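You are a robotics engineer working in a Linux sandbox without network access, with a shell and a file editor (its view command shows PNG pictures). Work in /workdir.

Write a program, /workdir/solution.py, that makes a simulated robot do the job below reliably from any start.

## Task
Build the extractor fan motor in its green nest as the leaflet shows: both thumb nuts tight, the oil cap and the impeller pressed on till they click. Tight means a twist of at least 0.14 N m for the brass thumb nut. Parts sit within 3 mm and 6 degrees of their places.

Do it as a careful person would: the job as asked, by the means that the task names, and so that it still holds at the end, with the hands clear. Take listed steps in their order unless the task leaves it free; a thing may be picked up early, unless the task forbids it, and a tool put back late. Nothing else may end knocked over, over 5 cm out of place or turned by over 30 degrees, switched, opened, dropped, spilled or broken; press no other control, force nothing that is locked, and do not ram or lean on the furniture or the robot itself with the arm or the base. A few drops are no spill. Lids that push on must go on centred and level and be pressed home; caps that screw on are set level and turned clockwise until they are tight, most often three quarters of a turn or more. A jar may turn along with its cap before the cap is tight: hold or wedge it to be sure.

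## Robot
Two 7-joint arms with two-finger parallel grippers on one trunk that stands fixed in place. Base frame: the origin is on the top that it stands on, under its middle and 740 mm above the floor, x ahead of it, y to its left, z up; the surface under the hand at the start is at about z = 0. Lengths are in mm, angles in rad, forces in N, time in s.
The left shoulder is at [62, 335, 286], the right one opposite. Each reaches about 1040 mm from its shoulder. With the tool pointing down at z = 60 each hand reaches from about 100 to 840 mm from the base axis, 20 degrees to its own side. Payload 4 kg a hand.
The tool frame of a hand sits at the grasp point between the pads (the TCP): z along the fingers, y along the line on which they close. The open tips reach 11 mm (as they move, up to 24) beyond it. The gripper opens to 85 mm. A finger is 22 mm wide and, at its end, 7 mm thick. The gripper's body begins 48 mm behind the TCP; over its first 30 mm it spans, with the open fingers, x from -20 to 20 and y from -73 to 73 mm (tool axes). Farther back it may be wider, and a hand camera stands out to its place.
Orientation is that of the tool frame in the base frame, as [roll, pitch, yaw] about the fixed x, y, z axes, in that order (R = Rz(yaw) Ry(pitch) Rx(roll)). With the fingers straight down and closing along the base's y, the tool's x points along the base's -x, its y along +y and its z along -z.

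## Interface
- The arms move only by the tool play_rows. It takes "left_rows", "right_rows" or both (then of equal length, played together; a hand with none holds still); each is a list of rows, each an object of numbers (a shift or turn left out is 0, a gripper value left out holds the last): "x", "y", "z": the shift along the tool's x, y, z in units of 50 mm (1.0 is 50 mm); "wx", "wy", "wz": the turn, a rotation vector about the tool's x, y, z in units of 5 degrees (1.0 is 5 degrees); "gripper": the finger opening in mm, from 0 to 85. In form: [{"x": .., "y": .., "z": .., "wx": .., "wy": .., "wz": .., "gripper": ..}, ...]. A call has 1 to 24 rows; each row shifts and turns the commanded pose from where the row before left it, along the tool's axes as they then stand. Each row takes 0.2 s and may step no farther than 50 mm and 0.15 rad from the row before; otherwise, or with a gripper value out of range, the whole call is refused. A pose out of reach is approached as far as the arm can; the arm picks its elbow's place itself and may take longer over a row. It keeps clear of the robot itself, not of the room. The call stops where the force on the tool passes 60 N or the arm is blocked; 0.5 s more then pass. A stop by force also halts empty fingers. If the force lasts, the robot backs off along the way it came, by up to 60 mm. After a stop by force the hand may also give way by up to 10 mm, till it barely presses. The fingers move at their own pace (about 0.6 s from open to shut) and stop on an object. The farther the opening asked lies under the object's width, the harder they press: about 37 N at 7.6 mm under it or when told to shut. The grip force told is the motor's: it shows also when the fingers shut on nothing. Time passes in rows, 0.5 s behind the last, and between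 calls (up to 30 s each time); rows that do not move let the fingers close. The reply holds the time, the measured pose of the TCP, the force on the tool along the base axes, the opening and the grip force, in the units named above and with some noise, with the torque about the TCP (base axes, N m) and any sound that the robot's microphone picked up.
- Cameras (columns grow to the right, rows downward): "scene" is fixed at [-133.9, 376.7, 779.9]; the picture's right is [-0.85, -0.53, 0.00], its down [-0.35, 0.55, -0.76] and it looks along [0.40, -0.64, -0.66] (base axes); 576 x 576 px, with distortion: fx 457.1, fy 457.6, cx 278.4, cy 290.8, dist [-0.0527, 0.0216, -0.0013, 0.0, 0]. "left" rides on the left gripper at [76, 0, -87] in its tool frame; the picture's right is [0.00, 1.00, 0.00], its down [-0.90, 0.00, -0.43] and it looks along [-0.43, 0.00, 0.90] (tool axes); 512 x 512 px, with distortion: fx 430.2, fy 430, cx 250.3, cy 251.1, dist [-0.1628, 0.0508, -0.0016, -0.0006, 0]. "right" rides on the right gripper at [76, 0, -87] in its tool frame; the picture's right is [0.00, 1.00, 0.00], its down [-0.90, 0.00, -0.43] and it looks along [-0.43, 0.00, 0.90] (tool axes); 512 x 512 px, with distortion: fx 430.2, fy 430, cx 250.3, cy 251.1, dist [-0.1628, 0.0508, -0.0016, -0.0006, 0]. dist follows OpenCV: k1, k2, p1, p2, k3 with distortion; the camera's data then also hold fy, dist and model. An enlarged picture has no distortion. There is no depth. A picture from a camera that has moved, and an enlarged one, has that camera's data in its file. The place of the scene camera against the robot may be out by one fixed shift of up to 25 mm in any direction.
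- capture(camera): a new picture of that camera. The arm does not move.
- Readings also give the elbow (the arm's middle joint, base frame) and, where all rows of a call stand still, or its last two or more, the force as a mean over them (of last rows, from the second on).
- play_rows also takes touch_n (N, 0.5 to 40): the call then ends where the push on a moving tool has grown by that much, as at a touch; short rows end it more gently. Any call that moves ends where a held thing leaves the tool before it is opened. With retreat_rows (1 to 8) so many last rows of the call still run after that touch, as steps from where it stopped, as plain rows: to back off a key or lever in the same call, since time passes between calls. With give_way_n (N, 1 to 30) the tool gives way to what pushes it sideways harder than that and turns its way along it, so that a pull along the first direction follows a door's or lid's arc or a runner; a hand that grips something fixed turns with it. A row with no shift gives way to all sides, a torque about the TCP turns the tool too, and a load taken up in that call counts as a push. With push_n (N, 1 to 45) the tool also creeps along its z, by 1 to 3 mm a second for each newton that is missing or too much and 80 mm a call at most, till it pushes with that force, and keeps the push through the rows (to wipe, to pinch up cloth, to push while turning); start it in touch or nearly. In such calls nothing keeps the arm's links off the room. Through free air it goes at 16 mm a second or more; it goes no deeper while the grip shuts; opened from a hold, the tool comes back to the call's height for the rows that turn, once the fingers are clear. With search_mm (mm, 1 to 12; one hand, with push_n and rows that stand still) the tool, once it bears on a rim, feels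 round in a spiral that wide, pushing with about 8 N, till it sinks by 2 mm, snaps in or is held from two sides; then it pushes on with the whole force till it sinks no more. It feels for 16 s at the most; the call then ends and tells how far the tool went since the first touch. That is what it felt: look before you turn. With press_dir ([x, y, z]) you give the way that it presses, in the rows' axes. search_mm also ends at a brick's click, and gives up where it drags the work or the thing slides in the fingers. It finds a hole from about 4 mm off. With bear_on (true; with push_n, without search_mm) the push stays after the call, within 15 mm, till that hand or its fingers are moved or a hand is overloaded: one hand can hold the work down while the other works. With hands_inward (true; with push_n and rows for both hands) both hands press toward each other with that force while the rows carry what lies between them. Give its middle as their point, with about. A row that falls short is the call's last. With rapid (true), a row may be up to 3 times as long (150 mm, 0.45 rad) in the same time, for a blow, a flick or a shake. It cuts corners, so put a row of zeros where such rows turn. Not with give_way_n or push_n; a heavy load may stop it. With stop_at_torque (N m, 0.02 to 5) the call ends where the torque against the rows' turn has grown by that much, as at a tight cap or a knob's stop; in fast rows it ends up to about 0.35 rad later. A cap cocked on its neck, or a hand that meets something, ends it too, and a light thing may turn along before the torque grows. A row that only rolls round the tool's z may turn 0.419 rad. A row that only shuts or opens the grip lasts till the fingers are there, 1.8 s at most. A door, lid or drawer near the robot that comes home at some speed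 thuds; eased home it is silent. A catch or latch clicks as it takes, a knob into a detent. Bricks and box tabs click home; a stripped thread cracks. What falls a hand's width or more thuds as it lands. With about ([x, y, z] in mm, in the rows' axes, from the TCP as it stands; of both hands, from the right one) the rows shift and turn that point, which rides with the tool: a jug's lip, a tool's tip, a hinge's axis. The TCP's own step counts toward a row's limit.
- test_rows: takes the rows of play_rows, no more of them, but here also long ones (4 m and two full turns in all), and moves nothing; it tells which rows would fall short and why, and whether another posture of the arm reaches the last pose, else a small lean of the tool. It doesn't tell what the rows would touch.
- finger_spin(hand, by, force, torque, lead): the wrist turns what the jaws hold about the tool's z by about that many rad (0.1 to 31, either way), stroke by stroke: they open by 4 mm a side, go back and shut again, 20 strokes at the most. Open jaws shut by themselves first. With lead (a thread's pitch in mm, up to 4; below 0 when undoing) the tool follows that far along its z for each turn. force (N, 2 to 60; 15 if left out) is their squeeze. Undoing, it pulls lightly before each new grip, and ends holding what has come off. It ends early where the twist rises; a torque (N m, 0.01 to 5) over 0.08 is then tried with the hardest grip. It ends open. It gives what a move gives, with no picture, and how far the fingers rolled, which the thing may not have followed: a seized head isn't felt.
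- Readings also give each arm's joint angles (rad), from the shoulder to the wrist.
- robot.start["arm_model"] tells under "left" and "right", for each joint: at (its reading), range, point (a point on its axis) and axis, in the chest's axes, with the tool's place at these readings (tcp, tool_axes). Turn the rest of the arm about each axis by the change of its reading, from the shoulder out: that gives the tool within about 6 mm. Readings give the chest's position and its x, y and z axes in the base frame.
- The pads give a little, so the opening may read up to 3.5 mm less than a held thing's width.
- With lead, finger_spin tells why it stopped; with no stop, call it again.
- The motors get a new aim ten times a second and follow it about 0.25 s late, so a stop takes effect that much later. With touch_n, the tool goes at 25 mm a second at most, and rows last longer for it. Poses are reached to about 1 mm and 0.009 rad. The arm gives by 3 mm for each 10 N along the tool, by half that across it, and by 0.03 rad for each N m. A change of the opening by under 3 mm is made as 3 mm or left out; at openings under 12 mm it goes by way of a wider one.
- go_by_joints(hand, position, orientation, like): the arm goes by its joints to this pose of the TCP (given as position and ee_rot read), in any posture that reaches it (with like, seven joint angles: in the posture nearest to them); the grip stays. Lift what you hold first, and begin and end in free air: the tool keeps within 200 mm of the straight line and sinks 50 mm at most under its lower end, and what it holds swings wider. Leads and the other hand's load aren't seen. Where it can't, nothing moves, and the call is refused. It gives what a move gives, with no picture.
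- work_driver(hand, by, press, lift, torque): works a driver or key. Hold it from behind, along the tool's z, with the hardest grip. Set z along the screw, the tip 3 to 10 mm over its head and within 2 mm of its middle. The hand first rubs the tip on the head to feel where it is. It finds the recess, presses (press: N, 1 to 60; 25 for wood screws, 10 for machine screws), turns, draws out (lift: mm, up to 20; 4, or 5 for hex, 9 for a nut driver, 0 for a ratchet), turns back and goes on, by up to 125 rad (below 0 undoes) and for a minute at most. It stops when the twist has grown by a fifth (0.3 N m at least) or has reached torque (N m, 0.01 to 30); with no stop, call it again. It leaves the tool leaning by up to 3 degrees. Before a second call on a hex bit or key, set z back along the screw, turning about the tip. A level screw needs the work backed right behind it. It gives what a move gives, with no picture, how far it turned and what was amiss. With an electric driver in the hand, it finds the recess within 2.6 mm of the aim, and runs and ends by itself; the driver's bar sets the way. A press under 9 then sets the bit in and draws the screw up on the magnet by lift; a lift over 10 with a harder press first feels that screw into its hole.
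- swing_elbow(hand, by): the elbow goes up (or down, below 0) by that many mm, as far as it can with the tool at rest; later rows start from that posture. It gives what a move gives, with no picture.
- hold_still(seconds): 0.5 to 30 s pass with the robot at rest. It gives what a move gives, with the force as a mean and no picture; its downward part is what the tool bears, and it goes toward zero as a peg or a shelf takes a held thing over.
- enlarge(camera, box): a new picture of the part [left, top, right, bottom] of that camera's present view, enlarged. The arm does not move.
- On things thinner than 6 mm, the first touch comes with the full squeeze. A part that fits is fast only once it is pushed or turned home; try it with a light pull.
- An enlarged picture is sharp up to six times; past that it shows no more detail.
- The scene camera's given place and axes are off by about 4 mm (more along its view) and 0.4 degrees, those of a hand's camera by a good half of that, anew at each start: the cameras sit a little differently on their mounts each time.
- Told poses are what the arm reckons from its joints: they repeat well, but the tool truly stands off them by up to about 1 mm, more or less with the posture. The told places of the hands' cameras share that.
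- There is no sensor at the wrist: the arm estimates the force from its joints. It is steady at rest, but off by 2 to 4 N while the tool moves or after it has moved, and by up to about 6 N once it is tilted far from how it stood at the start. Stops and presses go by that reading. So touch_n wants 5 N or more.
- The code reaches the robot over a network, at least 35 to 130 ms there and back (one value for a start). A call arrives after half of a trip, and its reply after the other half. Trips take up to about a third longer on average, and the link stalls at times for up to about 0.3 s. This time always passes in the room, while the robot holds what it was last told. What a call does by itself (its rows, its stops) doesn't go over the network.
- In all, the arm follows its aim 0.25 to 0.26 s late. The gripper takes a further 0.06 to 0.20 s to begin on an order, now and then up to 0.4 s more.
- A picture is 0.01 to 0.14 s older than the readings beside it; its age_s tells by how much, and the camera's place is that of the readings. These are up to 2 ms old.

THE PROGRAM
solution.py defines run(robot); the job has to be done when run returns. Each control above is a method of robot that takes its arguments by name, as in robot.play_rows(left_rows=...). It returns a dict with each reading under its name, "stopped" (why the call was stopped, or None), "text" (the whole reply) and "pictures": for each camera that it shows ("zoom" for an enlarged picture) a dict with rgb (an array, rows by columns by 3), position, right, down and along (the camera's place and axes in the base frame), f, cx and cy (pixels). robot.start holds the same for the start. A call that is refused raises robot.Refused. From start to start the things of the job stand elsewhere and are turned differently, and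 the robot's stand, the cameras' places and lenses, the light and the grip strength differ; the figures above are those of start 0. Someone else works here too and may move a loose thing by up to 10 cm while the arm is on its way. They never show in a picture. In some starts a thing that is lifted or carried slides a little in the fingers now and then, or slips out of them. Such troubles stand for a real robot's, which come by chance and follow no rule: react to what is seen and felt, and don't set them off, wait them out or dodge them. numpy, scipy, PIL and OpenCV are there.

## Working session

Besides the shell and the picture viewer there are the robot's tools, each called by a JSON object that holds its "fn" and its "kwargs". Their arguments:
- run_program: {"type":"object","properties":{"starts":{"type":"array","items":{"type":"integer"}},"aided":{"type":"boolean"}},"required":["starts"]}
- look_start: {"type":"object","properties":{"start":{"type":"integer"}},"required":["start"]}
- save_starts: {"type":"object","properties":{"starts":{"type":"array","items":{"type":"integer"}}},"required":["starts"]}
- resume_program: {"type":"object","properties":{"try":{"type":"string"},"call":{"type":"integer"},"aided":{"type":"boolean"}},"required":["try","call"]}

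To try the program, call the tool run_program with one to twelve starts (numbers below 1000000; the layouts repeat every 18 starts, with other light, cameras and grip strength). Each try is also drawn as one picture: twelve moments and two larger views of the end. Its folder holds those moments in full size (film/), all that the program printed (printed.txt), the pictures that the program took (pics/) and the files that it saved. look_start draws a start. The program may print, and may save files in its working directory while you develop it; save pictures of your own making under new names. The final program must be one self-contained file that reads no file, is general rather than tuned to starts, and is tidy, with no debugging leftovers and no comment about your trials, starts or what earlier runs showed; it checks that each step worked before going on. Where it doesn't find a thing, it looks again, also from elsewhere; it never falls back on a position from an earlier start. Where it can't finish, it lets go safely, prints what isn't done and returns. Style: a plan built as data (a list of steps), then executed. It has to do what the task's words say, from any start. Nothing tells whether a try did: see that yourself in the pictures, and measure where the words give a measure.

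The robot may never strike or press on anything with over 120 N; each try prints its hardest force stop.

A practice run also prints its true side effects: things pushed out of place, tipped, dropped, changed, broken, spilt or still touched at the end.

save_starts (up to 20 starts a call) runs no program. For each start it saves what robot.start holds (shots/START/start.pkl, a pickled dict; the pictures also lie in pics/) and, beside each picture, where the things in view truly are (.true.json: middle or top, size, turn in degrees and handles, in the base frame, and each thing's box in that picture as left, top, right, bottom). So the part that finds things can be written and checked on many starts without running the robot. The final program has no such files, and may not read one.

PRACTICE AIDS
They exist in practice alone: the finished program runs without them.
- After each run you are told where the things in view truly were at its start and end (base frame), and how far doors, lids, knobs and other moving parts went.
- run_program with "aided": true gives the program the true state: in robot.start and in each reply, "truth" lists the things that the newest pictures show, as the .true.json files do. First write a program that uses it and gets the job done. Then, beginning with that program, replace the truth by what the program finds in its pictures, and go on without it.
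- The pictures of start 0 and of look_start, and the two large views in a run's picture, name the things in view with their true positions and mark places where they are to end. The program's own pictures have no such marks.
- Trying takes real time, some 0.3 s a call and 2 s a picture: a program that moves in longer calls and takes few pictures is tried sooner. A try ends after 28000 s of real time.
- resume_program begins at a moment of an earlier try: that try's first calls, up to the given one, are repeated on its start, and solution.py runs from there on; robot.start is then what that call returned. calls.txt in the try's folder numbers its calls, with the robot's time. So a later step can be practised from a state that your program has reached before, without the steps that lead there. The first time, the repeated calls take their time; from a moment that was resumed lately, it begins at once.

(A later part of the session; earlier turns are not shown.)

```bash
cd /workdir; cat src/35_finding.py
```

```text
# ---------------------------------------------------------------- finding things on the table

@dataclass(eq=False)
class Thing:
    """A doubtful thing needs a closer look before it is taken."""
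    kind: Kind
    pose: Pose
    doubtful: bool = False

    @property
    def body(self):
        return self.kind.shape, self.pose

    @property
    def middle(self):
        return self.pose(self.kind.shape.middle)

    @property
    def cloud(self):
        return self.pose(self.kind.shape.cloud)

    def overlaps(self, other):
        """Whether the two would have to run through each other."""
        if np.linalg.norm(self.middle - other.middle) > 140:
            return False
        mine, theirs = self.cloud, other.cloud
        if other.kind is NEST:
            return other.kind.shape.holds(other.pose.inverse()(mine[mine[:, 2] > 10])).sum() > 0.05 * len(mine)
        outline = cv2.convexHull(theirs[:, :2].astype(np.float32))
        return cv2.pointPolygonTest(outline, tuple(self.middle[:2]), True) > (-8 if other.kind is self.kind else 0)

    def sunk_in(self, other):
        """The share of it that would lie inside the other."""
        return other.kind.shape.holds(other.pose.inverse()(self.cloud)).mean()

    def resembles(self, pose):
        """Whether a pose is much the same as its own."""
        turned = self.pose.R.T @ pose.R
        angle = np.linalg.norm(turn_of(turned)) if self.kind.folds else math.acos(np.clip(turned[2, 2], -1, 1))
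        return angle < 0.38 and np.linalg.norm(pose(self.kind.shape.middle) - self.middle) < 6

    def nudged(self):
        """Its pose shifted or turned a little, every way, and end for end if its ends differ."""
        axes = [*np.eye(3), *-np.eye(3)]
        moves = [Pose(2.5 * axis) for axis in axes] + [Pose(R=turn(0.16 * axis)) for axis in axes]
        if not self.kind.two_ended:
            moves.append(Pose(R=about_y(math.pi)))
        pivot = Pose(self.middle, self.pose.R)
        return [pivot @ move @ pivot.inverse() @ self.pose for move in moves]

    def views_of(self, views, share=0.6):
        """The views, three at most, that show the most of it."""
        shown = [(view.shows(self.cloud[::5]).mean(), view) for view in views]
        return [view for part, view in sorted(shown, key=lambda pair: -pair[0])[:3] if part >= share]

    def has_its_colour(self, views):
        """Judged by the views together or, as metal may glare, by the darkest; None if they can't tell."""
        colours = [colour for view in views if (colour := view.colour(*self.body)) is not None]
        if not colours:
            return None
        return any(self.kind.tint.matches(*colour) for colour in (np.median(colours, axis=0), min(colours, key=sum)))

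    def right_way_round(self, views):
        """Its pose, or the pose half a turn on, whichever has the brass where the views show it."""
        def brassiness(pose):
            total = 0.0
            for view in views:
                pixels = view.project(pose(self.kind.brass)).astype(np.float32)[None]
                near = disc(math.ceil(1.2 / view.pixel_size(pose.p)))
                yellow = cv2.dilate(view.light[..., 0] - view.light[..., 2], near)
                total += cv2.remap(yellow, pixels, None, cv2.INTER_LINEAR, borderMode=cv2.BORDER_REPLICATE).sum()
            return total

        if self.kind.brass is None or self.pose.tilt > 0.3:
            return self.pose
        return max(self.pose, self.pose @ standing(0, 0, 0, math.pi), key=brassiness)


@lru_cache(maxsize=None)
def template(kind, fall):
    """Some of the level edges that show from above when the thing rests in that way: points and headings."""
    rest, shape, found = kind.resting(fall), kind.shape, []
    for k in range(3):
        samples = shape.showing(rest.inverse()(about_z(0.4 + k * 2.1) @ [150, 0, 420]))
        found.append(np.hstack([rest(samples[:, :3]), samples[:, 3:] @ rest.R.T]))
    found = np.vstack(found)
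    found = found[np.abs(found[:, 5]) < 0.6]
    found = found[np.random.default_rng(0).permutation(len(found))[:90]]
    return found[:, :3], np.arctan2(found[:, 4], found[:, 3])


class Plan:
    """A view's edges as if its camera looked straight down, less those of known bodies. Rows run along x."""

    def __init__(self, view, grain, blur, known=()):
        outline = np.array([view.ground(pixel * view.size)[:2] for pixel in np.ndindex(2, 2)])
        self.eye, self.grain, self.low, self.high = view.camera.p, grain, outline.min(0), outline.max(0)
        x, y = np.meshgrid(*(np.arange(a, b, grain) for a, b in zip(self.low, self.high)), indexing='ij')
        pixels = view.project(np.dstack([x, y, 0 * x])).astype(np.float32)
        light, wanted = (cv2.remap(image, pixels, None, cv2.INTER_LINEAR, borderMode=cv2.BORDER_REPLICATE)
                         for image in (view.light, view.unexplained(known)))
        wanted *= ((pixels > 2) & (pixels < view.size - 3)).all(-1)
        field = np.dstack([edge_field(light), np.ones(x.shape, np.float32)]) * wanted[..., None]
        self.field = cv2.GaussianBlur(field, (0, 0), blur / grain)

    def at_height(self, z, origin, cell, cells):
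        """The edges on a grid, if they all lay at that height; the third channel tells where the view counts."""
        scale = self.eye[2] / (self.eye[2] - z)
        shift = (self.eye[:2] + (origin - self.eye[:2]) * scale - self.low) / self.grain
        step = scale * cell / self.grain
        return cv2.warpAffine(self.field, np.array([[step, 0, shift[1]], [0, step, shift[0]]]), cells[::-1],
                              flags=cv2.INTER_LINEAR | cv2.WARP_INVERSE_MAP)


class Chart:
    """The plans of many views laid over each other, for finding things that rest on the table in known ways."""
    CELL, LEVEL, RIM = 1.5, 4.0, 64

    def __init__(self, views):
        self.views, self.plans, self.layers = views, [Plan(view, 0.75, 0.9) for view in views], {}
        corners = np.array([corner for plan in self.plans for corner in (plan.low, plan.high)])
        self.origin = corners.min(0) - self.RIM * self.CELL
        self.cells = (np.ptp(corners, axis=0) / self.CELL).astype(int) + 2 * self.RIM

    def layer(self, level):
        if level not in self.layers:
            total = sum(plan.at_height(level * self.LEVEL, self.origin, self.CELL, self.cells) for plan in self.plans)
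            self.layers[level] = [total[..., k] / np.maximum(total[..., 2], 1) for k in (0, 1)]
        return self.layers[level]

    def proposals(self, kind, fall, number=80):
        """The poses at which the thing's level edges lie best on the chart's."""
        points, headings = template(kind, fall)
        folds = kind.folds if fall in (0, OVER) else 1
        turns = math.ceil(2 * math.pi * np.linalg.norm(points[:, :2], axis=1).mean() / 3.5 / folds) if folds else 1
        yaws = np.arange(turns) * 2 * math.pi / max(folds, 1) / turns
        h, w = self.cells - 2 * self.RIM
        top, top_yaw = np.zeros((h, w), np.float32), np.zeros((h, w), np.float32)
        for yaw in yaws:
            total = np.zeros((h, w), np.float32)
            cells = np.round((points @ about_z(yaw).T) / [self.CELL, self.CELL, self.LEVEL]).astype(int)
            for (i, j, level), heading in zip(cells + [self.RIM, self.RIM, 0], 2 * (headings + yaw)):
                for field, share in zip(self.layer(level), (math.cos(heading), -math.sin(heading))):
                    cv2.scaleAdd(field[i:i + h, j:j + w], share, total, total)
            top_yaw[total > top] = yaw
            top = np.maximum(top, total)
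        peaks = np.argwhere((top == cv2.dilate(top, np.ones((9, 9), np.uint8))) & (top > 0.03 * len(points)))
        peaks = peaks[np.argsort(-top[tuple(peaks.T)])[:number]]
        return [standing(*(self.origin + (peak + self.RIM) * self.CELL), 0, top_yaw[tuple(peak)]) @ kind.resting(fall)
                for peak in peaks]


ASPECTS = all_round(180)


@lru_cache(maxsize=None)
def aspect(kind, index):
    """Some of the edge samples that show from one of the ASPECTS, about the middle, and how many there are in all."""
    samples = kind.shape.showing(kind.shape.middle + 450 * ASPECTS[index])
    chosen = samples[np.random.default_rng(0).permutation(len(samples))[:48]]
    return chosen[:, :3] - kind.shape.middle, chosen[:, 3:], len(samples)


def attitudes(kind):
    """Axes for all the ways in which a thing can be turned, some 15 degrees apart."""
    ups = [up for up in ASPECTS if up[2] > -0.15 or not kind.two_ended]
    if not kind.folds:
        return [swing(UP, axis) for axis in ups]
    ups = [up for up in ups if math.atan2(up[1], up[0]) % (2 * math.pi) <= 2 * math.pi / kind.folds]
    return [about_z(k * math.pi / 12) @ swing(up, UP) for up in ups for k in range(24)]


def sweep(kind, views, known, centre, reach, highest):
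    """Likely poses, in any attitude, of a thing within reach of a place and with its foot no higher than highest."""
    cell = max(0.8, kind.size / 48)
    n, rim = 2 * round(reach / cell) + 1, math.ceil(0.7 * kind.size / cell)
    origin = centre[:2] - (n // 2 + rim) * cell
    heights = np.arange(0, highest + kind.size / 2 + 5 * cell, 4 * cell)
    stacks = []
    for view in views:
        plan = Plan(view, 0.3, 0.8 * cell, known)
        stack = np.array([plan.at_height(z, origin, cell, (n + 2 * rim,) * 2)[..., :2] for z in heights])
        stack /= np.linalg.norm(stack, axis=-1, keepdims=True) + 0.3 / cell
        stacks.append(np.moveaxis(stack, -1, 0).copy())
    found = []
    for axes in attitudes(kind):
        foot = -((kind.shape.cloud - kind.shape.middle) @ axes[2]).min()
        first = round(foot / (4 * cell))
        levels = np.s_[first:first + 1 + math.ceil(highest / (4 * cell))]
        total = np.zeros((len(heights[levels]), n, n), np.float32)
        for view, stack in zip(views, stacks):
            eye = view.camera.p - [*centre[:2], foot + highest / 2]
            points, directions, count = aspect(kind, int(np.argmax(ASPECTS @ (eye @ axes))))
            points, directions = points @ axes.T, directions @ axes.T
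            cast = (points[:, :2] * eye[2] - eye[:2] * points[:, 2:]) / (eye[2] - points[:, 2:])
            headings = math.sqrt(count) * doubled(unit(directions[:, :2] * eye[2] - eye[:2] * directions[:, 2:]))
            for (i, j), heading in zip(np.round(cast / cell).astype(int) + rim, (headings * (1, -1)).tolist()):
                for field, share in zip(stack, heading):
                    total += share * field[levels, i:i + n, j:j + n]
        k, i, j = np.unravel_index(total.argmax(), total.shape)
        middle = np.array([*(origin + np.add((i, j), rim) * cell), foot + k * 4 * cell])
        found.append(Fit(Pose(middle - axes @ kind.shape.middle, axes), total.max()))
    return [seen.pose for seen in sorted(found, key=lambda seen: -seen.score)]


class Bench:
    """What is known of the table: the nest, the loose things, the parts built in and the open ground."""
    CELL, ORIGIN, CELLS = 4.0, np.array([-200.0, -1000.0]), (280, 440)
    SURE, RANGE = 0.4, 380.0

    def __init__(self, posts):
        self.nest, self.loose, self.built, self.posts = None, [], [], posts
        self.used, self.spent, self.mirages = np.zeros((0, 2)), [], []
        self.hunches = {kind: [] for kind in KINDS}
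        self.open, self.first_open = np.zeros(self.CELLS, bool), None
        x, y = np.indices(self.CELLS) * self.CELL + self.ORIGIN[:, None, None]
        self.ground = np.dstack([x, y, 0 * x])
        self.heaps = np.zeros((0, 3))

    @property
    def fixed(self):
        return [self.nest] * bool(self.nest) + self.built

    @property
    def things(self):
        return self.fixed + self.loose

    def tallest_near(self, point):
        """The height of the tallest loose thing that may stand there by now."""
        return max([20] + [thing.cloud[:, 2].max() for thing in self.loose if apart(point, thing.middle) < 150])

    def likely(self, point):
        """Whether a part may lie at a place: before the robot, off its feet, and not where one twice proved false."""
        on_table = point[0] > -20 and all(apart(point, (x, y)) > radius for x, y, radius in self.posts)
        return on_table and sum(apart(point, mirage) < 20 for mirage in self.mirages) < 2

    def missing(self, kind):
        return kind.count - sum(thing.kind is kind for thing in self.things)

    def check(self, thing, views):
        """How well the views show the thing near its pose, and the better pose."""
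        views = thing.views_of(views)
        if not views or not thing.has_its_colour(views):
            return Fit(thing.pose, 0.0)
        covers = [other.body for other in self.things if other is not thing and apart(other.middle, thing.middle) < 100]
        upright = thing.pose.tilt < 0.03
        return fit(thing.kind.shape, thing.right_way_round(views), views,
                   (3, 3, 0.5 if upright else 2), 0.002 if upright else 0.1, 0.1, covers)

    def update(self, views):
        """Forgets the things that the views no longer show, and looks in them for those not known."""
        self.loose = [thing for thing in self.loose
                      if not thing.views_of(views, 1.0) or self.check(thing, views).score > 0.8 * self.SURE]
        chart = Chart(views)
        for kind in KINDS:
            self.find(chart, kind, [0], self.SURE + 0.12)
        for kind in KINDS:
            self.find(chart, kind, sorted({0, *kind.rests}), self.SURE)
        self.map_ground(views)

    def find(self, chart, kind, falls, least):
        """Takes in the best matches for the things of this kind that are still missing; weaker ones are hunches."""
        def room_for(thing):
            return self.likely(thing.middle) and not any(thing.overlaps(other) for other in self.things)

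        def merit(seen):
            far = self.nest is not None and np.linalg.norm(seen.pose.p - self.nest.middle) > self.RANGE
            afloat = abs(seen.pose(kind.shape.cloud)[:, 2].min()) > 4.5
            return seen.score - 0.08 * (seen.pose.tilt > 0.1) - 0.1 * (int(far) + int(afloat))

        found, self.hunches[kind] = [], []
        for fall in falls if self.missing(kind) else ():
            hopefuls = (Thing(kind, pose) for pose in chart.proposals(kind, fall))
            fits = (self.check(thing, chart.views) for thing in hopefuls if room_for(thing))
            found += itertools.islice((seen for seen in fits if seen.score > 0), 3 + 2 * kind.count)
        for seen in sorted(found, key=merit, reverse=True):
            thing = Thing(kind, seen.pose, self.first_open is not None or seen.pose.tilt > 0.1 or merit(seen) < 0.45)
            if merit(seen) < 0.2 or not (self.missing(kind) and room_for(thing)):
                continue
            if merit(seen) < least:
                self.hunches[kind].append(thing.middle)
                continue
            if kind is NEST:
                self.nest = thing
            else:
                self.loose.append(thing)
            self.used = np.vstack([self.used, thing.middle[:2]])

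    def identify(self, kind, views, centre, reach):
        """Takes in the thing of that kind that the views show near a place, in any attitude; tells if there is one."""
        near = [thing for thing in self.things if apart(thing.middle, centre) < reach + 130]
        known = [thing.body for thing in near]
        beneath = [thing.cloud[:, 2].max() for thing in self.fixed
                   if np.linalg.norm((thing.cloud - centre)[:, :2], axis=1).min() < reach]

        def settled(poses, rough):
            fits = [fit(kind.shape, pose, views, 4.0, 0.2, 0.2, known, rough=rough) for pose in poses]
            return [seen for seen in fits if possible(Thing(kind, seen.pose))]

        def possible(thing):
            sunk = sum(thing.sunk_in(other) for other in near)
            return self.likely(thing.middle) and thing.cloud[:, 2].min() > -4 and sunk < 0.08

        hopefuls = []
        for pose in sweep(kind, views, known, centre, reach, max(beneath, default=0)):
            if len(hopefuls) < 30 and not any(thing.resembles(pose) for thing in hopefuls):
                hopefuls.append(Thing(kind, pose))
        found = settled([thing.pose for thing in hopefuls], True)
        if not found:
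            return False
        for _ in range(2):
            seen = max(found, key=lambda seen: seen.evidence)
            if seen.score > 0.25:
                found += settled(Thing(kind, seen.pose).nudged(), False)
        seen = max(found, key=lambda seen: seen.evidence)
        thing = Thing(kind, seen.pose)
        coloured = thing.has_its_colour(views)
        amid_clutter = coloured is None and all(apart(thing.middle, other.middle) > 0.6 * other.kind.size
                                                for other in near)
        if amid_clutter or seen.score < self.SURE + 0.15 * (coloured is False):
            return False
        self.loose.append(thing)
        self.open_under(thing)
        return True

    def map_ground(self, views):
        """Ground is open where some view shows it plain, or a known thing on it."""
        covered, plain = np.zeros(self.CELLS, bool), np.zeros(self.CELLS, bool)
        for view in views:
            busy = view.sharp.copy()
            for thing in self.things:
                if view.shows(thing.middle, -150):
                    busy[cv2.dilate(view.silhouette(*thing.body), disc(13)) > 0] = 0
            busy = cv2.morphologyEx(busy, cv2.MORPH_CLOSE, disc(24))
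            shown = view.shows(self.ground)
            i, j = view.project(self.ground[shown]).astype(int).T
            covered |= shown
            plain[shown] |= busy[j, i] == 0
        self.open[covered] = plain[covered]
        if self.first_open is None:
            self.first_open = self.open.copy()
        self.pile_heaps()

    def cells_of(self, points):
        """The (column, row) in the map of the ground under each point."""
        return np.round((points[:, :2] - self.ORIGIN) / self.CELL).astype(np.int32)[:, ::-1]

    def open_under(self, thing):
        under = cv2.fillConvexPoly(np.zeros(self.CELLS, np.uint8), cv2.convexHull(self.cells_of(thing.cloud)), 1)
        rim = 12 + 0.3 * thing.cloud[:, 2].max()
        self.open |= cv2.dilate(under, disc(round(rim / self.CELL))) > 0
        self.pile_heaps()

    def pile_heaps(self):
        """Takes the ground that is not open for steep heaps."""
        unknown = cv2.morphologyEx((~self.open).astype(np.uint8), cv2.MORPH_OPEN, np.ones((3, 3), np.uint8))
        _, patches, sizes, _ = cv2.connectedComponentsWithStats(1 - unknown)
        unknown[sizes[patches, cv2.CC_STAT_AREA] < 1500] = 1
        depth = cv2.distanceTransform(unknown, cv2.DIST_L2, 5) * self.CELL
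        tops = (self.ground + np.clip(1.6 * depth, 22, 290)[..., None] * UP)[::2, ::2]
        self.heaps = tops[(depth[::2, ::2] > 0) & (depth[::2, ::2] < 220)]

    def oddities(self, near, new):
        """The places round the nest where something small and unknown stands, or has newly come; the nearest first."""
        odd = ~self.open & (self.first_open if new else True)
        _, _, sizes, middles = cv2.connectedComponentsWithStats(odd.astype(np.uint8))
        sides = sizes[:, [cv2.CC_STAT_WIDTH, cv2.CC_STAT_HEIGHT]] * self.CELL
        small = middles[(sides.min(1) > self.CELL) & (sides.max(1) < 130)]
        places = [np.append(middle[::-1] * self.CELL + self.ORIGIN, 0) for middle in small]
        places = [place for place in places if self.likely(place) and apart(place, self.nest.middle) < self.RANGE]
        return sorted(places, key=lambda place: np.linalg.norm(place - near))

    def obstacles(self, near, reach=330.0, without=None):
        """Points on whatever stands within reach of a place."""
        ring = np.array([(math.cos(a), math.sin(a), z) for a in np.arange(0, 6.28, 0.15) for z in range(10, 400, 15)])
        points = np.vstack([self.heaps] + [ring * (radius, radius, 1) + (x, y, 0) for x, y, radius in self.posts]
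                           + [thing.cloud for thing in self.things if thing is not without])
        return points[np.linalg.norm(points[:, :2] - near[:2], axis=1) < reach]

    def free_spots(self, near, without):
        """Places with bare table around them, in the area where the parts lie; the roomy and near ones first.

        Spots that are spent have been tried for the part in hand.
        """
        taken = np.zeros(self.CELLS, np.uint8)
        cells = self.cells_of(self.obstacles(near, 1e4, without))[:, ::-1]
        taken[tuple(np.clip(cells, 0, np.subtract(self.CELLS, 1)).T)] = 1
        room = cv2.distanceTransform(1 - taken, cv2.DIST_L2, 5) * self.CELL
        area = cv2.convexHull(self.cells_of(self.used))
        room *= cv2.fillConvexPoly(np.zeros(self.CELLS, np.uint8), area, 1) * self.open
        merit = (np.minimum(room, 75) - 0.06 * np.linalg.norm(self.ground - near, axis=2))[::5, ::5]
        cells = np.argwhere(room[::5, ::5] > 25)
        spots = [self.ground[5 * i, 5 * j] for i, j in cells[np.argsort(-merit[tuple(cells.T)])]]
        return [spot for spot in spots if all(apart(spot, other) > 30 for other in self.spent)]
```

```bash
cd /workdir; cat src/40_arm.py src/50_grasping.py
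```

```text
# ---------------------------------------------------------------- an arm

FINGERS_DOWN = np.diag([1.0, -1.0, -1.0])
UPPER_ARM, FOREARM, HAND = 420.8, 314.3, 309.5
OPEN = 85.0
PARKED = {'left': (-0.2, 250, 390), 'right': (-1.1, 300, 350)}
FARTHEST_ACROSS = {'left': 430, 'right': 120}


class Trouble(Exception):
    """Something went otherwise than planned."""


class Arm:
    """Moves one arm and takes the pictures of its camera. tool is its measured pose, aim the commanded one."""

    def __init__(self, robot, side):
        self.robot, self.side, start = robot, side, robot.start
        self.outward = 1 if side == 'left' else -1
        self.shoulder = np.add(start['chest position'], [*start['arm_model'][side]['point'][0][:2], 0])
        self.heard = ''
        self.read(start)
        self.aim, self.mount = self.tool, Pose()
        self.lens = View(start['pictures'][side])
        self.lens.camera = self.tool.inverse() @ self.lens.camera

    def read(self, reply):
        position, angles, self.width, self.joints = (
            reply[f'{self.side}_{name}'] for name in ('position', 'ee_rot', 'grip_width', 'joint angles'))
        self.heard += str(reply.get('heard', ''))
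        self.tool = Pose(position, Rotation.from_euler('xyz', angles).as_matrix())
        return reply

    def send(self, control, **arguments):
        try:
            return getattr(self.robot, control)(**arguments)
        except self.robot.Refused as refusal:
            raise Trouble(f'{control} was refused: {refusal}') from None

    def call(self, control, **arguments):
        """Runs one of the robot's own routines with this hand."""
        reply = self.read(self.send(control, hand=self.side, **arguments))
        self.aim = self.tool
        return reply

    def play(self, rows, **options):
        return self.read(self.send('play_rows', **{f'{self.side}_rows': rows}, **options))

    def unhindered(self, reply):
        if reply['stopped']:
            raise Trouble(f'the {self.side} arm was stopped: {reply["stopped"]}')

    def refresh(self):
        self.read(self.send('hold_still', seconds=0.5))
        self.aim = self.tool

    def follow(self, poses, stride=48.0, twist=0.145, opening=None, **options):
        """Goes through the poses in straight lines, by stride mm and twist rad a row at most."""
        rows, at = [], self.aim
        for pose in poses:
            shift, rotation = pose.p - at.p, turn_of(at.R.T @ pose.R)
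            if np.linalg.norm(shift) + np.linalg.norm(rotation) < 1e-3 and pose is not poses[-1]:
                continue
            n = max(1, math.ceil(np.linalg.norm(shift) / stride), math.ceil(np.linalg.norm(rotation) / twist))
            for k in range(n):
                steps = [*(shift @ at.R @ turn(rotation * k / n) / 50), *(np.degrees(rotation) / 5)]
                rows.append({name: float(step / n) for name, step in zip(('x', 'y', 'z', 'wx', 'wy', 'wz'), steps)})
            at = pose
        if opening is not None:
            rows[0]['gripper'] = float(min(opening, OPEN))
        if np.linalg.norm(at.p - self.aim.p) > 12 and not options:
            rows += [{}] * 2
        for first in range(0, len(rows), 24):
            reply = self.play(rows[first:first + 24], **options)
            if reply['stopped']:
                break
        off = self.tool.p - at.p
        trust = 1.0 if reply['stopped'] or np.linalg.norm(off) > 1.2 else 0.55
        self.aim = Pose(at.p + trust * off, at.R @ turn(trust * turn_of(at.R.T @ self.tool.R)))
        return reply

    def go(self, *poses, **options):
        """A move through free air, which has to arrive."""
        for way, allowed in ((poses, 1.5), (poses[-1:], 3.0)):
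            self.unhindered(self.follow(way, **options))
            miss = self.tool.inverse() @ poses[-1]
            miss = max(np.linalg.norm(miss.p), 120 * np.linalg.norm(turn_of(miss.R)))
            if miss < allowed:
                return
            if miss > 25:
                break
        raise Trouble(f'the {self.side} arm fell short of its aim')

    def push(self, force, rows=6, **options):
        """Presses straight down with that force."""
        reply = self.play([{}] * rows, push_n=force, press_dir=[float(c) for c in -self.tool.R[2]], **options)
        self.aim = self.tool
        return reply

    def roll(self, by, opening=None):
        """Sets the fingers, if asked, and then turns the tool about its own axis."""
        n = math.ceil(abs(by) / 0.41) or 1
        fingers = [] if opening is None else [{'gripper': float(opening)}]
        reply = self.play(fingers + [{'wz': math.degrees(by / n) / 5}] * n)
        self.aim = self.tool
        self.unhindered(reply)

    def set_fingers(self, opening):
        return self.play([{'gripper': float(np.clip(opening, 0, OPEN))}])

    def posture(self, tool):
        """Bearing and distance of the wrist from the shoulder, height of the TCP, lean (two) and spin of the tool."""
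        wrist = tool.p - HAND * tool.R[:, 2] - self.shoulder
        bearing = math.atan2(wrist[1], wrist[0])
        axes = about_z(-bearing) @ tool.R
        lean = swing(-UP, axes[:, 2])
        across = lean.T @ axes[:, 0]
        spin = math.atan2(across[1], across[0])
        return np.array([bearing, math.hypot(*wrist[:2]), tool.p[2], *turn_of(lean)[:2], spin])

    def tool_at(self, bearing, distance, height, lean_x=0.0, lean_y=0.0, spin=0.0):
        axes = about_z(bearing) @ turn([lean_x, lean_y, 0]) @ about_z(spin) @ FINGERS_DOWN
        x, y, _ = self.shoulder + distance * about_z(bearing)[:, 0] + HAND * axes[:, 2]
        return Pose((x, y, height), axes)

    def upright(self, place, spin=0.0):
        """The tool's pose at a place, with the fingers straight down."""
        return self.tool_at(*self.posture(Pose(place, FINGERS_DOWN))[:3], spin=spin)

    def angles(self, tool):
        """With the elbow up: the arm's bearing, the elbow's bend, the forearm's pitch and the tool's spin."""
        bearing, distance, height, _, _, spin = self.posture(tool)
        rise = height - HAND * tool.R[2, 2] - self.shoulder[2]
        fold = (distance ** 2 + rise ** 2 - UPPER_ARM ** 2 - FOREARM ** 2) / (2 * UPPER_ARM * FOREARM)
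        bend = math.acos(min(1.0, max(-1.0, fold)))
        pitch = math.atan2(distance, rise) + math.atan2(UPPER_ARM * math.sin(bend), FOREARM + UPPER_ARM * fold)
        return bearing, bend, pitch, spin

    def reaches(self, tool):
        """Whether the arm gets there with its elbow up and its joints clear of their stops, short of the parked arm."""
        bearing, bend, pitch, spin = self.angles(tool)
        if max(-self.outward * (tool.p[1] - back * tool.R[1, 2]) for back in (0, HAND)) > FARTHEST_ACROSS[self.side]:
            return False
        if not (0.45 < bend < 2.49 and -1.3 < self.outward * bearing < 1.9 and abs(spin) < 2.6):
            return False
        wrist = (about_z(bearing) @ about_y(pitch)).T @ tool.R
        more_spin = math.remainder(math.atan2(wrist[2, 1], wrist[2, 0]) - spin, 2 * math.pi) * (wrist[2, 2] < 0.96)
        return wrist[2, 2] > math.cos(1.9) and wrist[0, 2] > -0.1 and abs(spin + more_spin) < 2.8

    def swing_to(self, tool):
        """Goes by the joints to a pose high over the table, so that the elbow keeps up and in line."""
        bearing, bend, pitch, spin = self.angles(tool)
        like = [-self.outward * bearing, pitch - bend, 0, bend, 0, math.pi - pitch, -self.outward * spin]
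        self.call('go_by_joints', position=tool.p.tolist(), like=[float(angle) for angle in like],
                  orientation=Rotation.from_matrix(tool.R).as_euler('xyz').tolist())

    def raised_to(self, tool, height):
        """The tool at that height or, where the arm does not reach so high, as far up as it does."""
        poses = (tool.raised(z - tool.p[2]) for z in np.arange(height, tool.p[2], -10))
        return next(filter(self.reaches, poses), tool.raised(height - tool.p[2]))

    def route(self, goal, stride):
        """Poses from the present one round the shoulder to the goal, two for each row of that stride."""
        a, b = self.posture(self.aim), self.posture(goal)
        a[5] += 2 * math.pi * round((-self.outward * self.joints[6] - a[5]) / (2 * math.pi))
        fine = [self.tool_at(*(a + (b - a) * share)) for share in np.linspace(0, 1, 21)]
        rows = max(max(np.linalg.norm(q.p - p.p) / (stride - 1), np.linalg.norm(turn_of(p.R.T @ q.R)) / 0.14)
                   for p, q in zip(fine, fine[1:])) * 20
        return [self.tool_at(*(a + (b - a) * share)) for share in np.linspace(0, 1, 2 * math.ceil(rows) + 1)]

    @property
    def askew(self):
        """Whether the elbow has swung aside."""
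        return abs(self.joints[2]) > 0.4

    def raise_elbow(self):
        if self.askew:
            self.call('swing_elbow', by=200.0)

    def picture(self, box):
        picture = self.send('enlarge', camera=self.side, box=[int(edge) for edge in box])['pictures']['zoom']
        return View(picture, self.mount, [(fingers_shape(round(self.width, 1)), self.tool)])

    def look_at(self, points, border=8):
        """An enlarged picture that takes in the points."""
        camera = self.tool @ self.lens.camera @ self.mount
        pixels = self.lens.project((self.lens.camera @ camera.inverse())(points))
        low, high, full = pixels.min(0), pixels.max(0), self.lens.size[0]
        size = np.clip((high - low).max() + 2 * border, full / 5, full)
        corner = np.clip((low + high - size) / 2, 0, full - size)
        return self.picture([*corner, *(corner + size)])

    def calibrate(self):
        """Finds how the camera really sits, from where it sees the open pads; tells whether it could."""
        pads = pads_shape(self.width)
        views = [self.look_at(self.tool(pads.edges[side * pads.edges[:, 1] > 0, :3]), 20) for side in (-1, 1)]
        for view in views:
            view.covers = []
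        camera = views[0].camera
        seen = best(fit(pads, self.tool.shifted(camera.R[:, 2] * depth), views, slack=5.0, tilt=0.006, spin=0.006,
                        span=8.0, pivot=self.lens.camera.p) for depth in np.arange(-12, 13, 3))
        if seen.score > 0.7:
            self.mount = self.mount @ camera.inverse() @ self.tool @ seen.pose.inverse() @ camera
        return seen.score > 0.7


# ---------------------------------------------------------------- choosing how to take hold

LEANS = np.radians([0, 10, -10, 18, -18, 26, -26, 35, -35, 45, -45, 55, -55])
LEAST_ROOM, TIP_GAP = 0.8, 8.0
SPOTS_TRIED = [k * (k + 5) for k in range(14)]


def clearance(tool, blocks, points):
    """The least gap between blocks that ride with the tool and some points; below 0 if one is inside."""
    local = tool.inverse()(points).astype(np.float32)
    local = local[(np.abs(local[:, :2]) < 125).all(1)]
    gap = 25.0
    for low, high in np.array(blocks, np.float32).reshape(-1, 3, 2).transpose(0, 2, 1):
        gap = np.maximum(low - local, local - high).max(1).min(initial=gap)
    return float(gap)


def lowest(tool, blocks):
    """The height of the blocks' lowest corner."""
    return tool.p[2] + (np.reshape(blocks, (-1, 3, 2)) * tool.R[2][:, None]).min(2).sum(1).min()


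@dataclass
class Hold:
    """A way for an arm to hold a thing: held is the thing's pose in the tool's axes."""
    arm: Arm
    kind: Kind
    grip: Grip
    held: Pose
    opening: float = OPEN
    tilt_at_pick: float = 0.0

    @property
    def lean(self):
        return math.acos(np.clip(-self.held.R[2, 2], -1, 1))

    @property
    def likeness(self):
        """The same for holds that differ only in how a round thing is turned."""
        turned = self.held.R if self.kind.folds else self.held.R[:, 2]
        return self.arm, self.grip, round(self.held.p[0]), *turned.round(2).ravel()

    @property
    def pose(self):
        return self.arm.tool @ self.held

    @property
    def on_something(self):
        return self.arm.width > self.grip.shut + 1.0

    @property
    def as_planned(self):
        return self.on_something and -3.8 < self.arm.width - self.grip.width < 1.8

    def slid_poses(self):
        """Poses that the thing may have taken by sliding down or swinging between the pads."""
        pivot = Pose(self.pose(self.grip.point), self.arm.tool.R)
        return [pivot @ Pose(R=about_y(angle)) @ pivot.inverse() @ self.pose.raised(-drop)
                for angle in (0, -0.15, 0.15, -0.35, 0.35) for drop in np.arange(0, self.grip.slack + 1, 4)]

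    @property
    def squashed(self):
        """The thing's shape and its distortion: a soft thing is only as wide as the gap between the pads."""
        share = min(1.0, (self.arm.width + 0.1) / self.grip.width) if self.grip.soft else 1.0
        return self.kind.shape, Pose(R=self.held.R.T @ np.diag([1, share, 1]) @ self.held.R)

    def tool_for(self, pose):
        return pose @ self.held.inverse()

    def room(self, pose, points, opening):
        """How much room the hand has with the thing at that pose; below 0 where it can't be there."""
        tool, fingers = self.tool_for(pose), finger_blocks(self.grip.width, min(opening, OPEN))
        if not (self.arm.reaches(tool) and self.arm.reaches(tool.raised(80))):
            return -math.inf
        if lowest(tool, fingers) < 0.5 or lowest(tool, BODY) < 10:
            return -math.inf
        return min(clearance(tool, fingers, points), clearance(tool, BODY, points) - 4)

    def strain(self, pose):
        """A measure of how awkward the arm stands with the thing at that pose."""
        _, distance, _, lean_x, lean_y, spin = self.arm.posture(self.tool_for(pose))
        return (5 * math.hypot(lean_x, lean_y) + 0.25 * spin ** 2
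                + max(0, 275 - distance) / 15 + max(0, distance - 520) / 60)


def tool_poses(thing, grip):
    """The poses of the tool from which its pads close on the grip."""
    axis, point = thing.pose.R[:, 2], thing.pose(grip.point)
    level = abs(axis[2]) > 0.9
    if grip.across is not None:
        closings = [side * thing.pose.R @ grip.across for side in (-1, 1)]
    elif level:
        closings = [thing.pose.R @ about_z(k * math.pi / 12)[:, 0] for k in range(24)]
    else:
        closings = [turn(axis * roll) @ unit(np.cross(axis, UP)) * side for side in (-1, 1) for roll in (0, -0.3, 0.3)]
    pads = finger_blocks(grip.width, grip.width)
    for closing in (c for c in closings if abs(c[2]) < 0.6):
        down = -np.sign(axis[2]) * axis if level else unit(closing * closing[2] - UP)
        for lean in LEANS:
            along = turn(closing * lean) @ down
            axes = np.column_stack([np.cross(closing, along), closing, along])
            at_corner = np.clip(-15 * lean, -6.5, 6.5)
            for aside in (at_corner,) if level else (0, -4, 4, -7.5, 7.5):
                tool = Pose(point - axes @ [aside, 0, tip_reach(grip.width) - grip.bite], axes)
                yield tool.raised(np.clip(1.5 - lowest(tool, pads), 0, 3))


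def ways_to_pick(thing, arms, bench, most_lean=math.pi):
    """(cost, hold) for each way to take the thing from where it lies, the best first."""
    points, ways = bench.obstacles(thing.middle, without=thing), []
    for rank, grip in enumerate(thing.kind.grips):
        for tool in tool_poses(thing, grip):
            if -tool.R[:, 2] @ thing.pose.R[:, 2] < math.cos(most_lean) - 1e-3:
                continue
            reaching = [arm for arm in arms if arm.reaches(tool)]
            own = finger_blocks(grip.width + 2, min(grip.width + 12, OPEN)) + BODY
            if not reaching or clearance(tool, own, thing.cloud) < 0.1:
                continue
            for arm in reaching:
                hold = Hold(arm, thing.kind, grip, tool.inverse() @ thing.pose, min(grip.width + 12, OPEN))
                room = hold.room(thing.pose, points, hold.opening)
                if room < 4:
                    hold.opening = min(grip.width + 6, OPEN)
                    room = hold.room(thing.pose, points, hold.opening) - 0.01
                    room = min(room, 4)
                if room > LEAST_ROOM:
                    off_middle, preference = abs(hold.held(grip.point)[0]), rank + arms.index(arm)
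                    ways.append((hold.strain(thing.pose) + 10 / room + off_middle / 5 + 3 * preference, hold))
    return sorted(ways, key=lambda way: way[0])


def ways_down(hold, poses, points):
    """(cost, pose) for those of the poses in which the hand can leave the held thing, the best first."""
    rooms = ((hold.room(pose, points, hold.grip.width + 4), pose) for pose in poses)
    ways = [(hold.strain(pose) + 8 / room, pose) for room, pose in rooms if room > LEAST_ROOM]
    return sorted(ways, key=lambda way: way[0])


def like_poses(kind, pose):
    turns = kind.folds or 24
    return [pose @ standing(0, 0, 0, k * 2 * math.pi / turns) for k in range(turns)]


def offset(kind, pose, seat):
    """The pose in the seat's axes, turned to the nearest of the like positions."""
    return min((seat.inverse() @ like for like in like_poses(kind, pose)), key=lambda off: abs(off.yaw))


def way_to_seat(thing, seat, most_lean, arms, bench):
    """The best (hold, pose at the seat) that takes the thing there in one go; None if there is none."""
    points, found, tried = bench.obstacles(seat.p, without=thing), [], set()
    for cost, hold in ways_to_pick(thing, arms, bench, most_lean):
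        if hold.likeness not in tried and cost < min((way[0] for way in found), default=math.inf):
            tried.add(hold.likeness)
            found += [(cost + more, hold, pose) for more, pose in ways_down(hold, like_poses(thing.kind, seat), points)]
    return min(found, key=lambda way: way[0])[1:] if found else None


def rest_poses(hold, fall, spot):
    """Poses, turned every way, in which to let the thing go over a spot so that it rests at that tilt.

    With no tilt given, it is let go as it hangs from the upright hand.
    """
    kind, (_, closing, along) = hold.kind, hold.held.R
    aside = (0, -np.sign(along[1]), 0) if kind.folds else unit(along * (-1, -1, 0))
    up = -along if fall is None else unit(math.cos(fall) * UP + math.sin(fall) * np.array(aside))
    if abs(up @ closing) > 0.3 or up @ along > -0.45:
        return
    pads = finger_blocks(hold.grip.width, hold.grip.width + 4)
    for k in range(16):
        axes = about_z(k * math.pi / 8) @ swing(up, UP)
        pose = Pose([*(spot - axes @ kind.shape.middle)[:2], -(kind.shape.cloud @ axes[2]).min()], axes)
        yield pose.raised(np.clip(1.5 - lowest(hold.tool_for(pose), pads), 0, 10))


def ways_to_lay(thing, holds, bench, rests):
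    """(hold, pose) for ways to lay the thing on a free spot in one of those rests: a few for each unlike hold."""
    spots, shape = bench.free_spots(thing.middle, thing), thing.kind.shape
    holds = {hold.likeness: hold for hold in holds[::-1]}.values()
    for fall, hold in itertools.product(rests, list(holds)[::-1]):
        roomy = [spot for spot in spots if 285 < apart(spot, hold.arm.shoulder) < 690]
        ways = []
        for rank, spot in enumerate(roomy[k] for k in SPOTS_TRIED if k < len(roomy)):
            poses = [pose for pose in rest_poses(hold, fall, spot) if hold.arm.reaches(hold.tool_for(pose))]
            if poses and len(ways) < 16:
                points = bench.obstacles(spot, without=thing)
                poses = [pose for pose in poses if clearance(pose, [shape.block], points) > 12]
                ways += [(cost + 0.3 * rank, pose) for cost, pose in ways_down(hold, poses, points)]
        for _, pose in sorted(ways, key=lambda way: way[0])[:12]:
            yield hold, pose


def way_round(thing, direct, moves, arms, bench):
    """(hold, pose) for the first of so many moves over the table, after which the thing has a direct way."""
    most_lean, before = 1.1 if moves == 1 else math.pi, thing.pose
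    holds = [hold for _, hold in ways_to_pick(thing, arms, bench, most_lean)]
    rests = thing.kind.rests[:1] if moves == 1 else [fall for fall in thing.kind.rests if fall <= before.tilt + 0.5]
    for fall in rests:
        for hold, pose in list(itertools.islice(ways_to_lay(thing, holds, bench, [fall]), 36 // moves)):
            try:
                thing.pose = pose
                if direct(thing) if moves == 1 else way_round(thing, direct, moves - 1, arms, bench):
                    return hold, pose
            finally:
                thing.pose = before
    return None


def way_aside(thing, arms, bench):
    """(hold, pose) that just takes the thing out into the open; or None."""
    holds = [hold for _, hold in ways_to_pick(thing, arms, bench)]
    return next(ways_to_lay(thing, holds, bench, thing.kind.rests), None)


def way_to_drag(thing, arms, bench, tried):
    """(arm, tool, shift) for finger tips that press on the thing's top and draw it out into the open; or None.

    The more drags were tried before, the less open a direction is taken.
    """
    cloud, points = thing.cloud, bench.obstacles(thing.middle, without=thing)
    beside, blocks = KDTree(points[points[:, 2] > cloud[:, 2].min() + 2]), finger_blocks(TIP_GAP, TIP_GAP) + BODY
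    top = cloud[cloud[:, 2] > cloud[:, 2].max() - 0.6].mean(0)

    def freedom(shift):
        gaps = (beside.query(cloud + share * shift)[0].min() for share in np.linspace(0.1, 1, 10))
        return sum(math.log(0.5 + min(25, gap)) for gap in gaps)

    shifts = sorted((35 * about_z(k * math.pi / 6)[:, 0] for k in range(12)), key=freedom, reverse=True)
    spins = (0, 0.5, -0.5, 1, -1, 1.5, -1.5, 2.2, -2.2)
    for shift, aside, arm, spin in itertools.product(np.roll(shifts[:7], -tried, axis=0), (0, -7, 7), arms, spins):
        tool = arm.upright(top + UP * tip_reach(TIP_GAP), spin) @ Pose((aside, TIP_GAP / 2 + 3, 0))
        way = [tool.shifted(share * shift) for share in np.linspace(0, 1, 5)]
        if all(arm.reaches(pose) and clearance(pose, blocks, points) > LEAST_ROOM for pose in way):
            return arm, tool, shift
    return None
```

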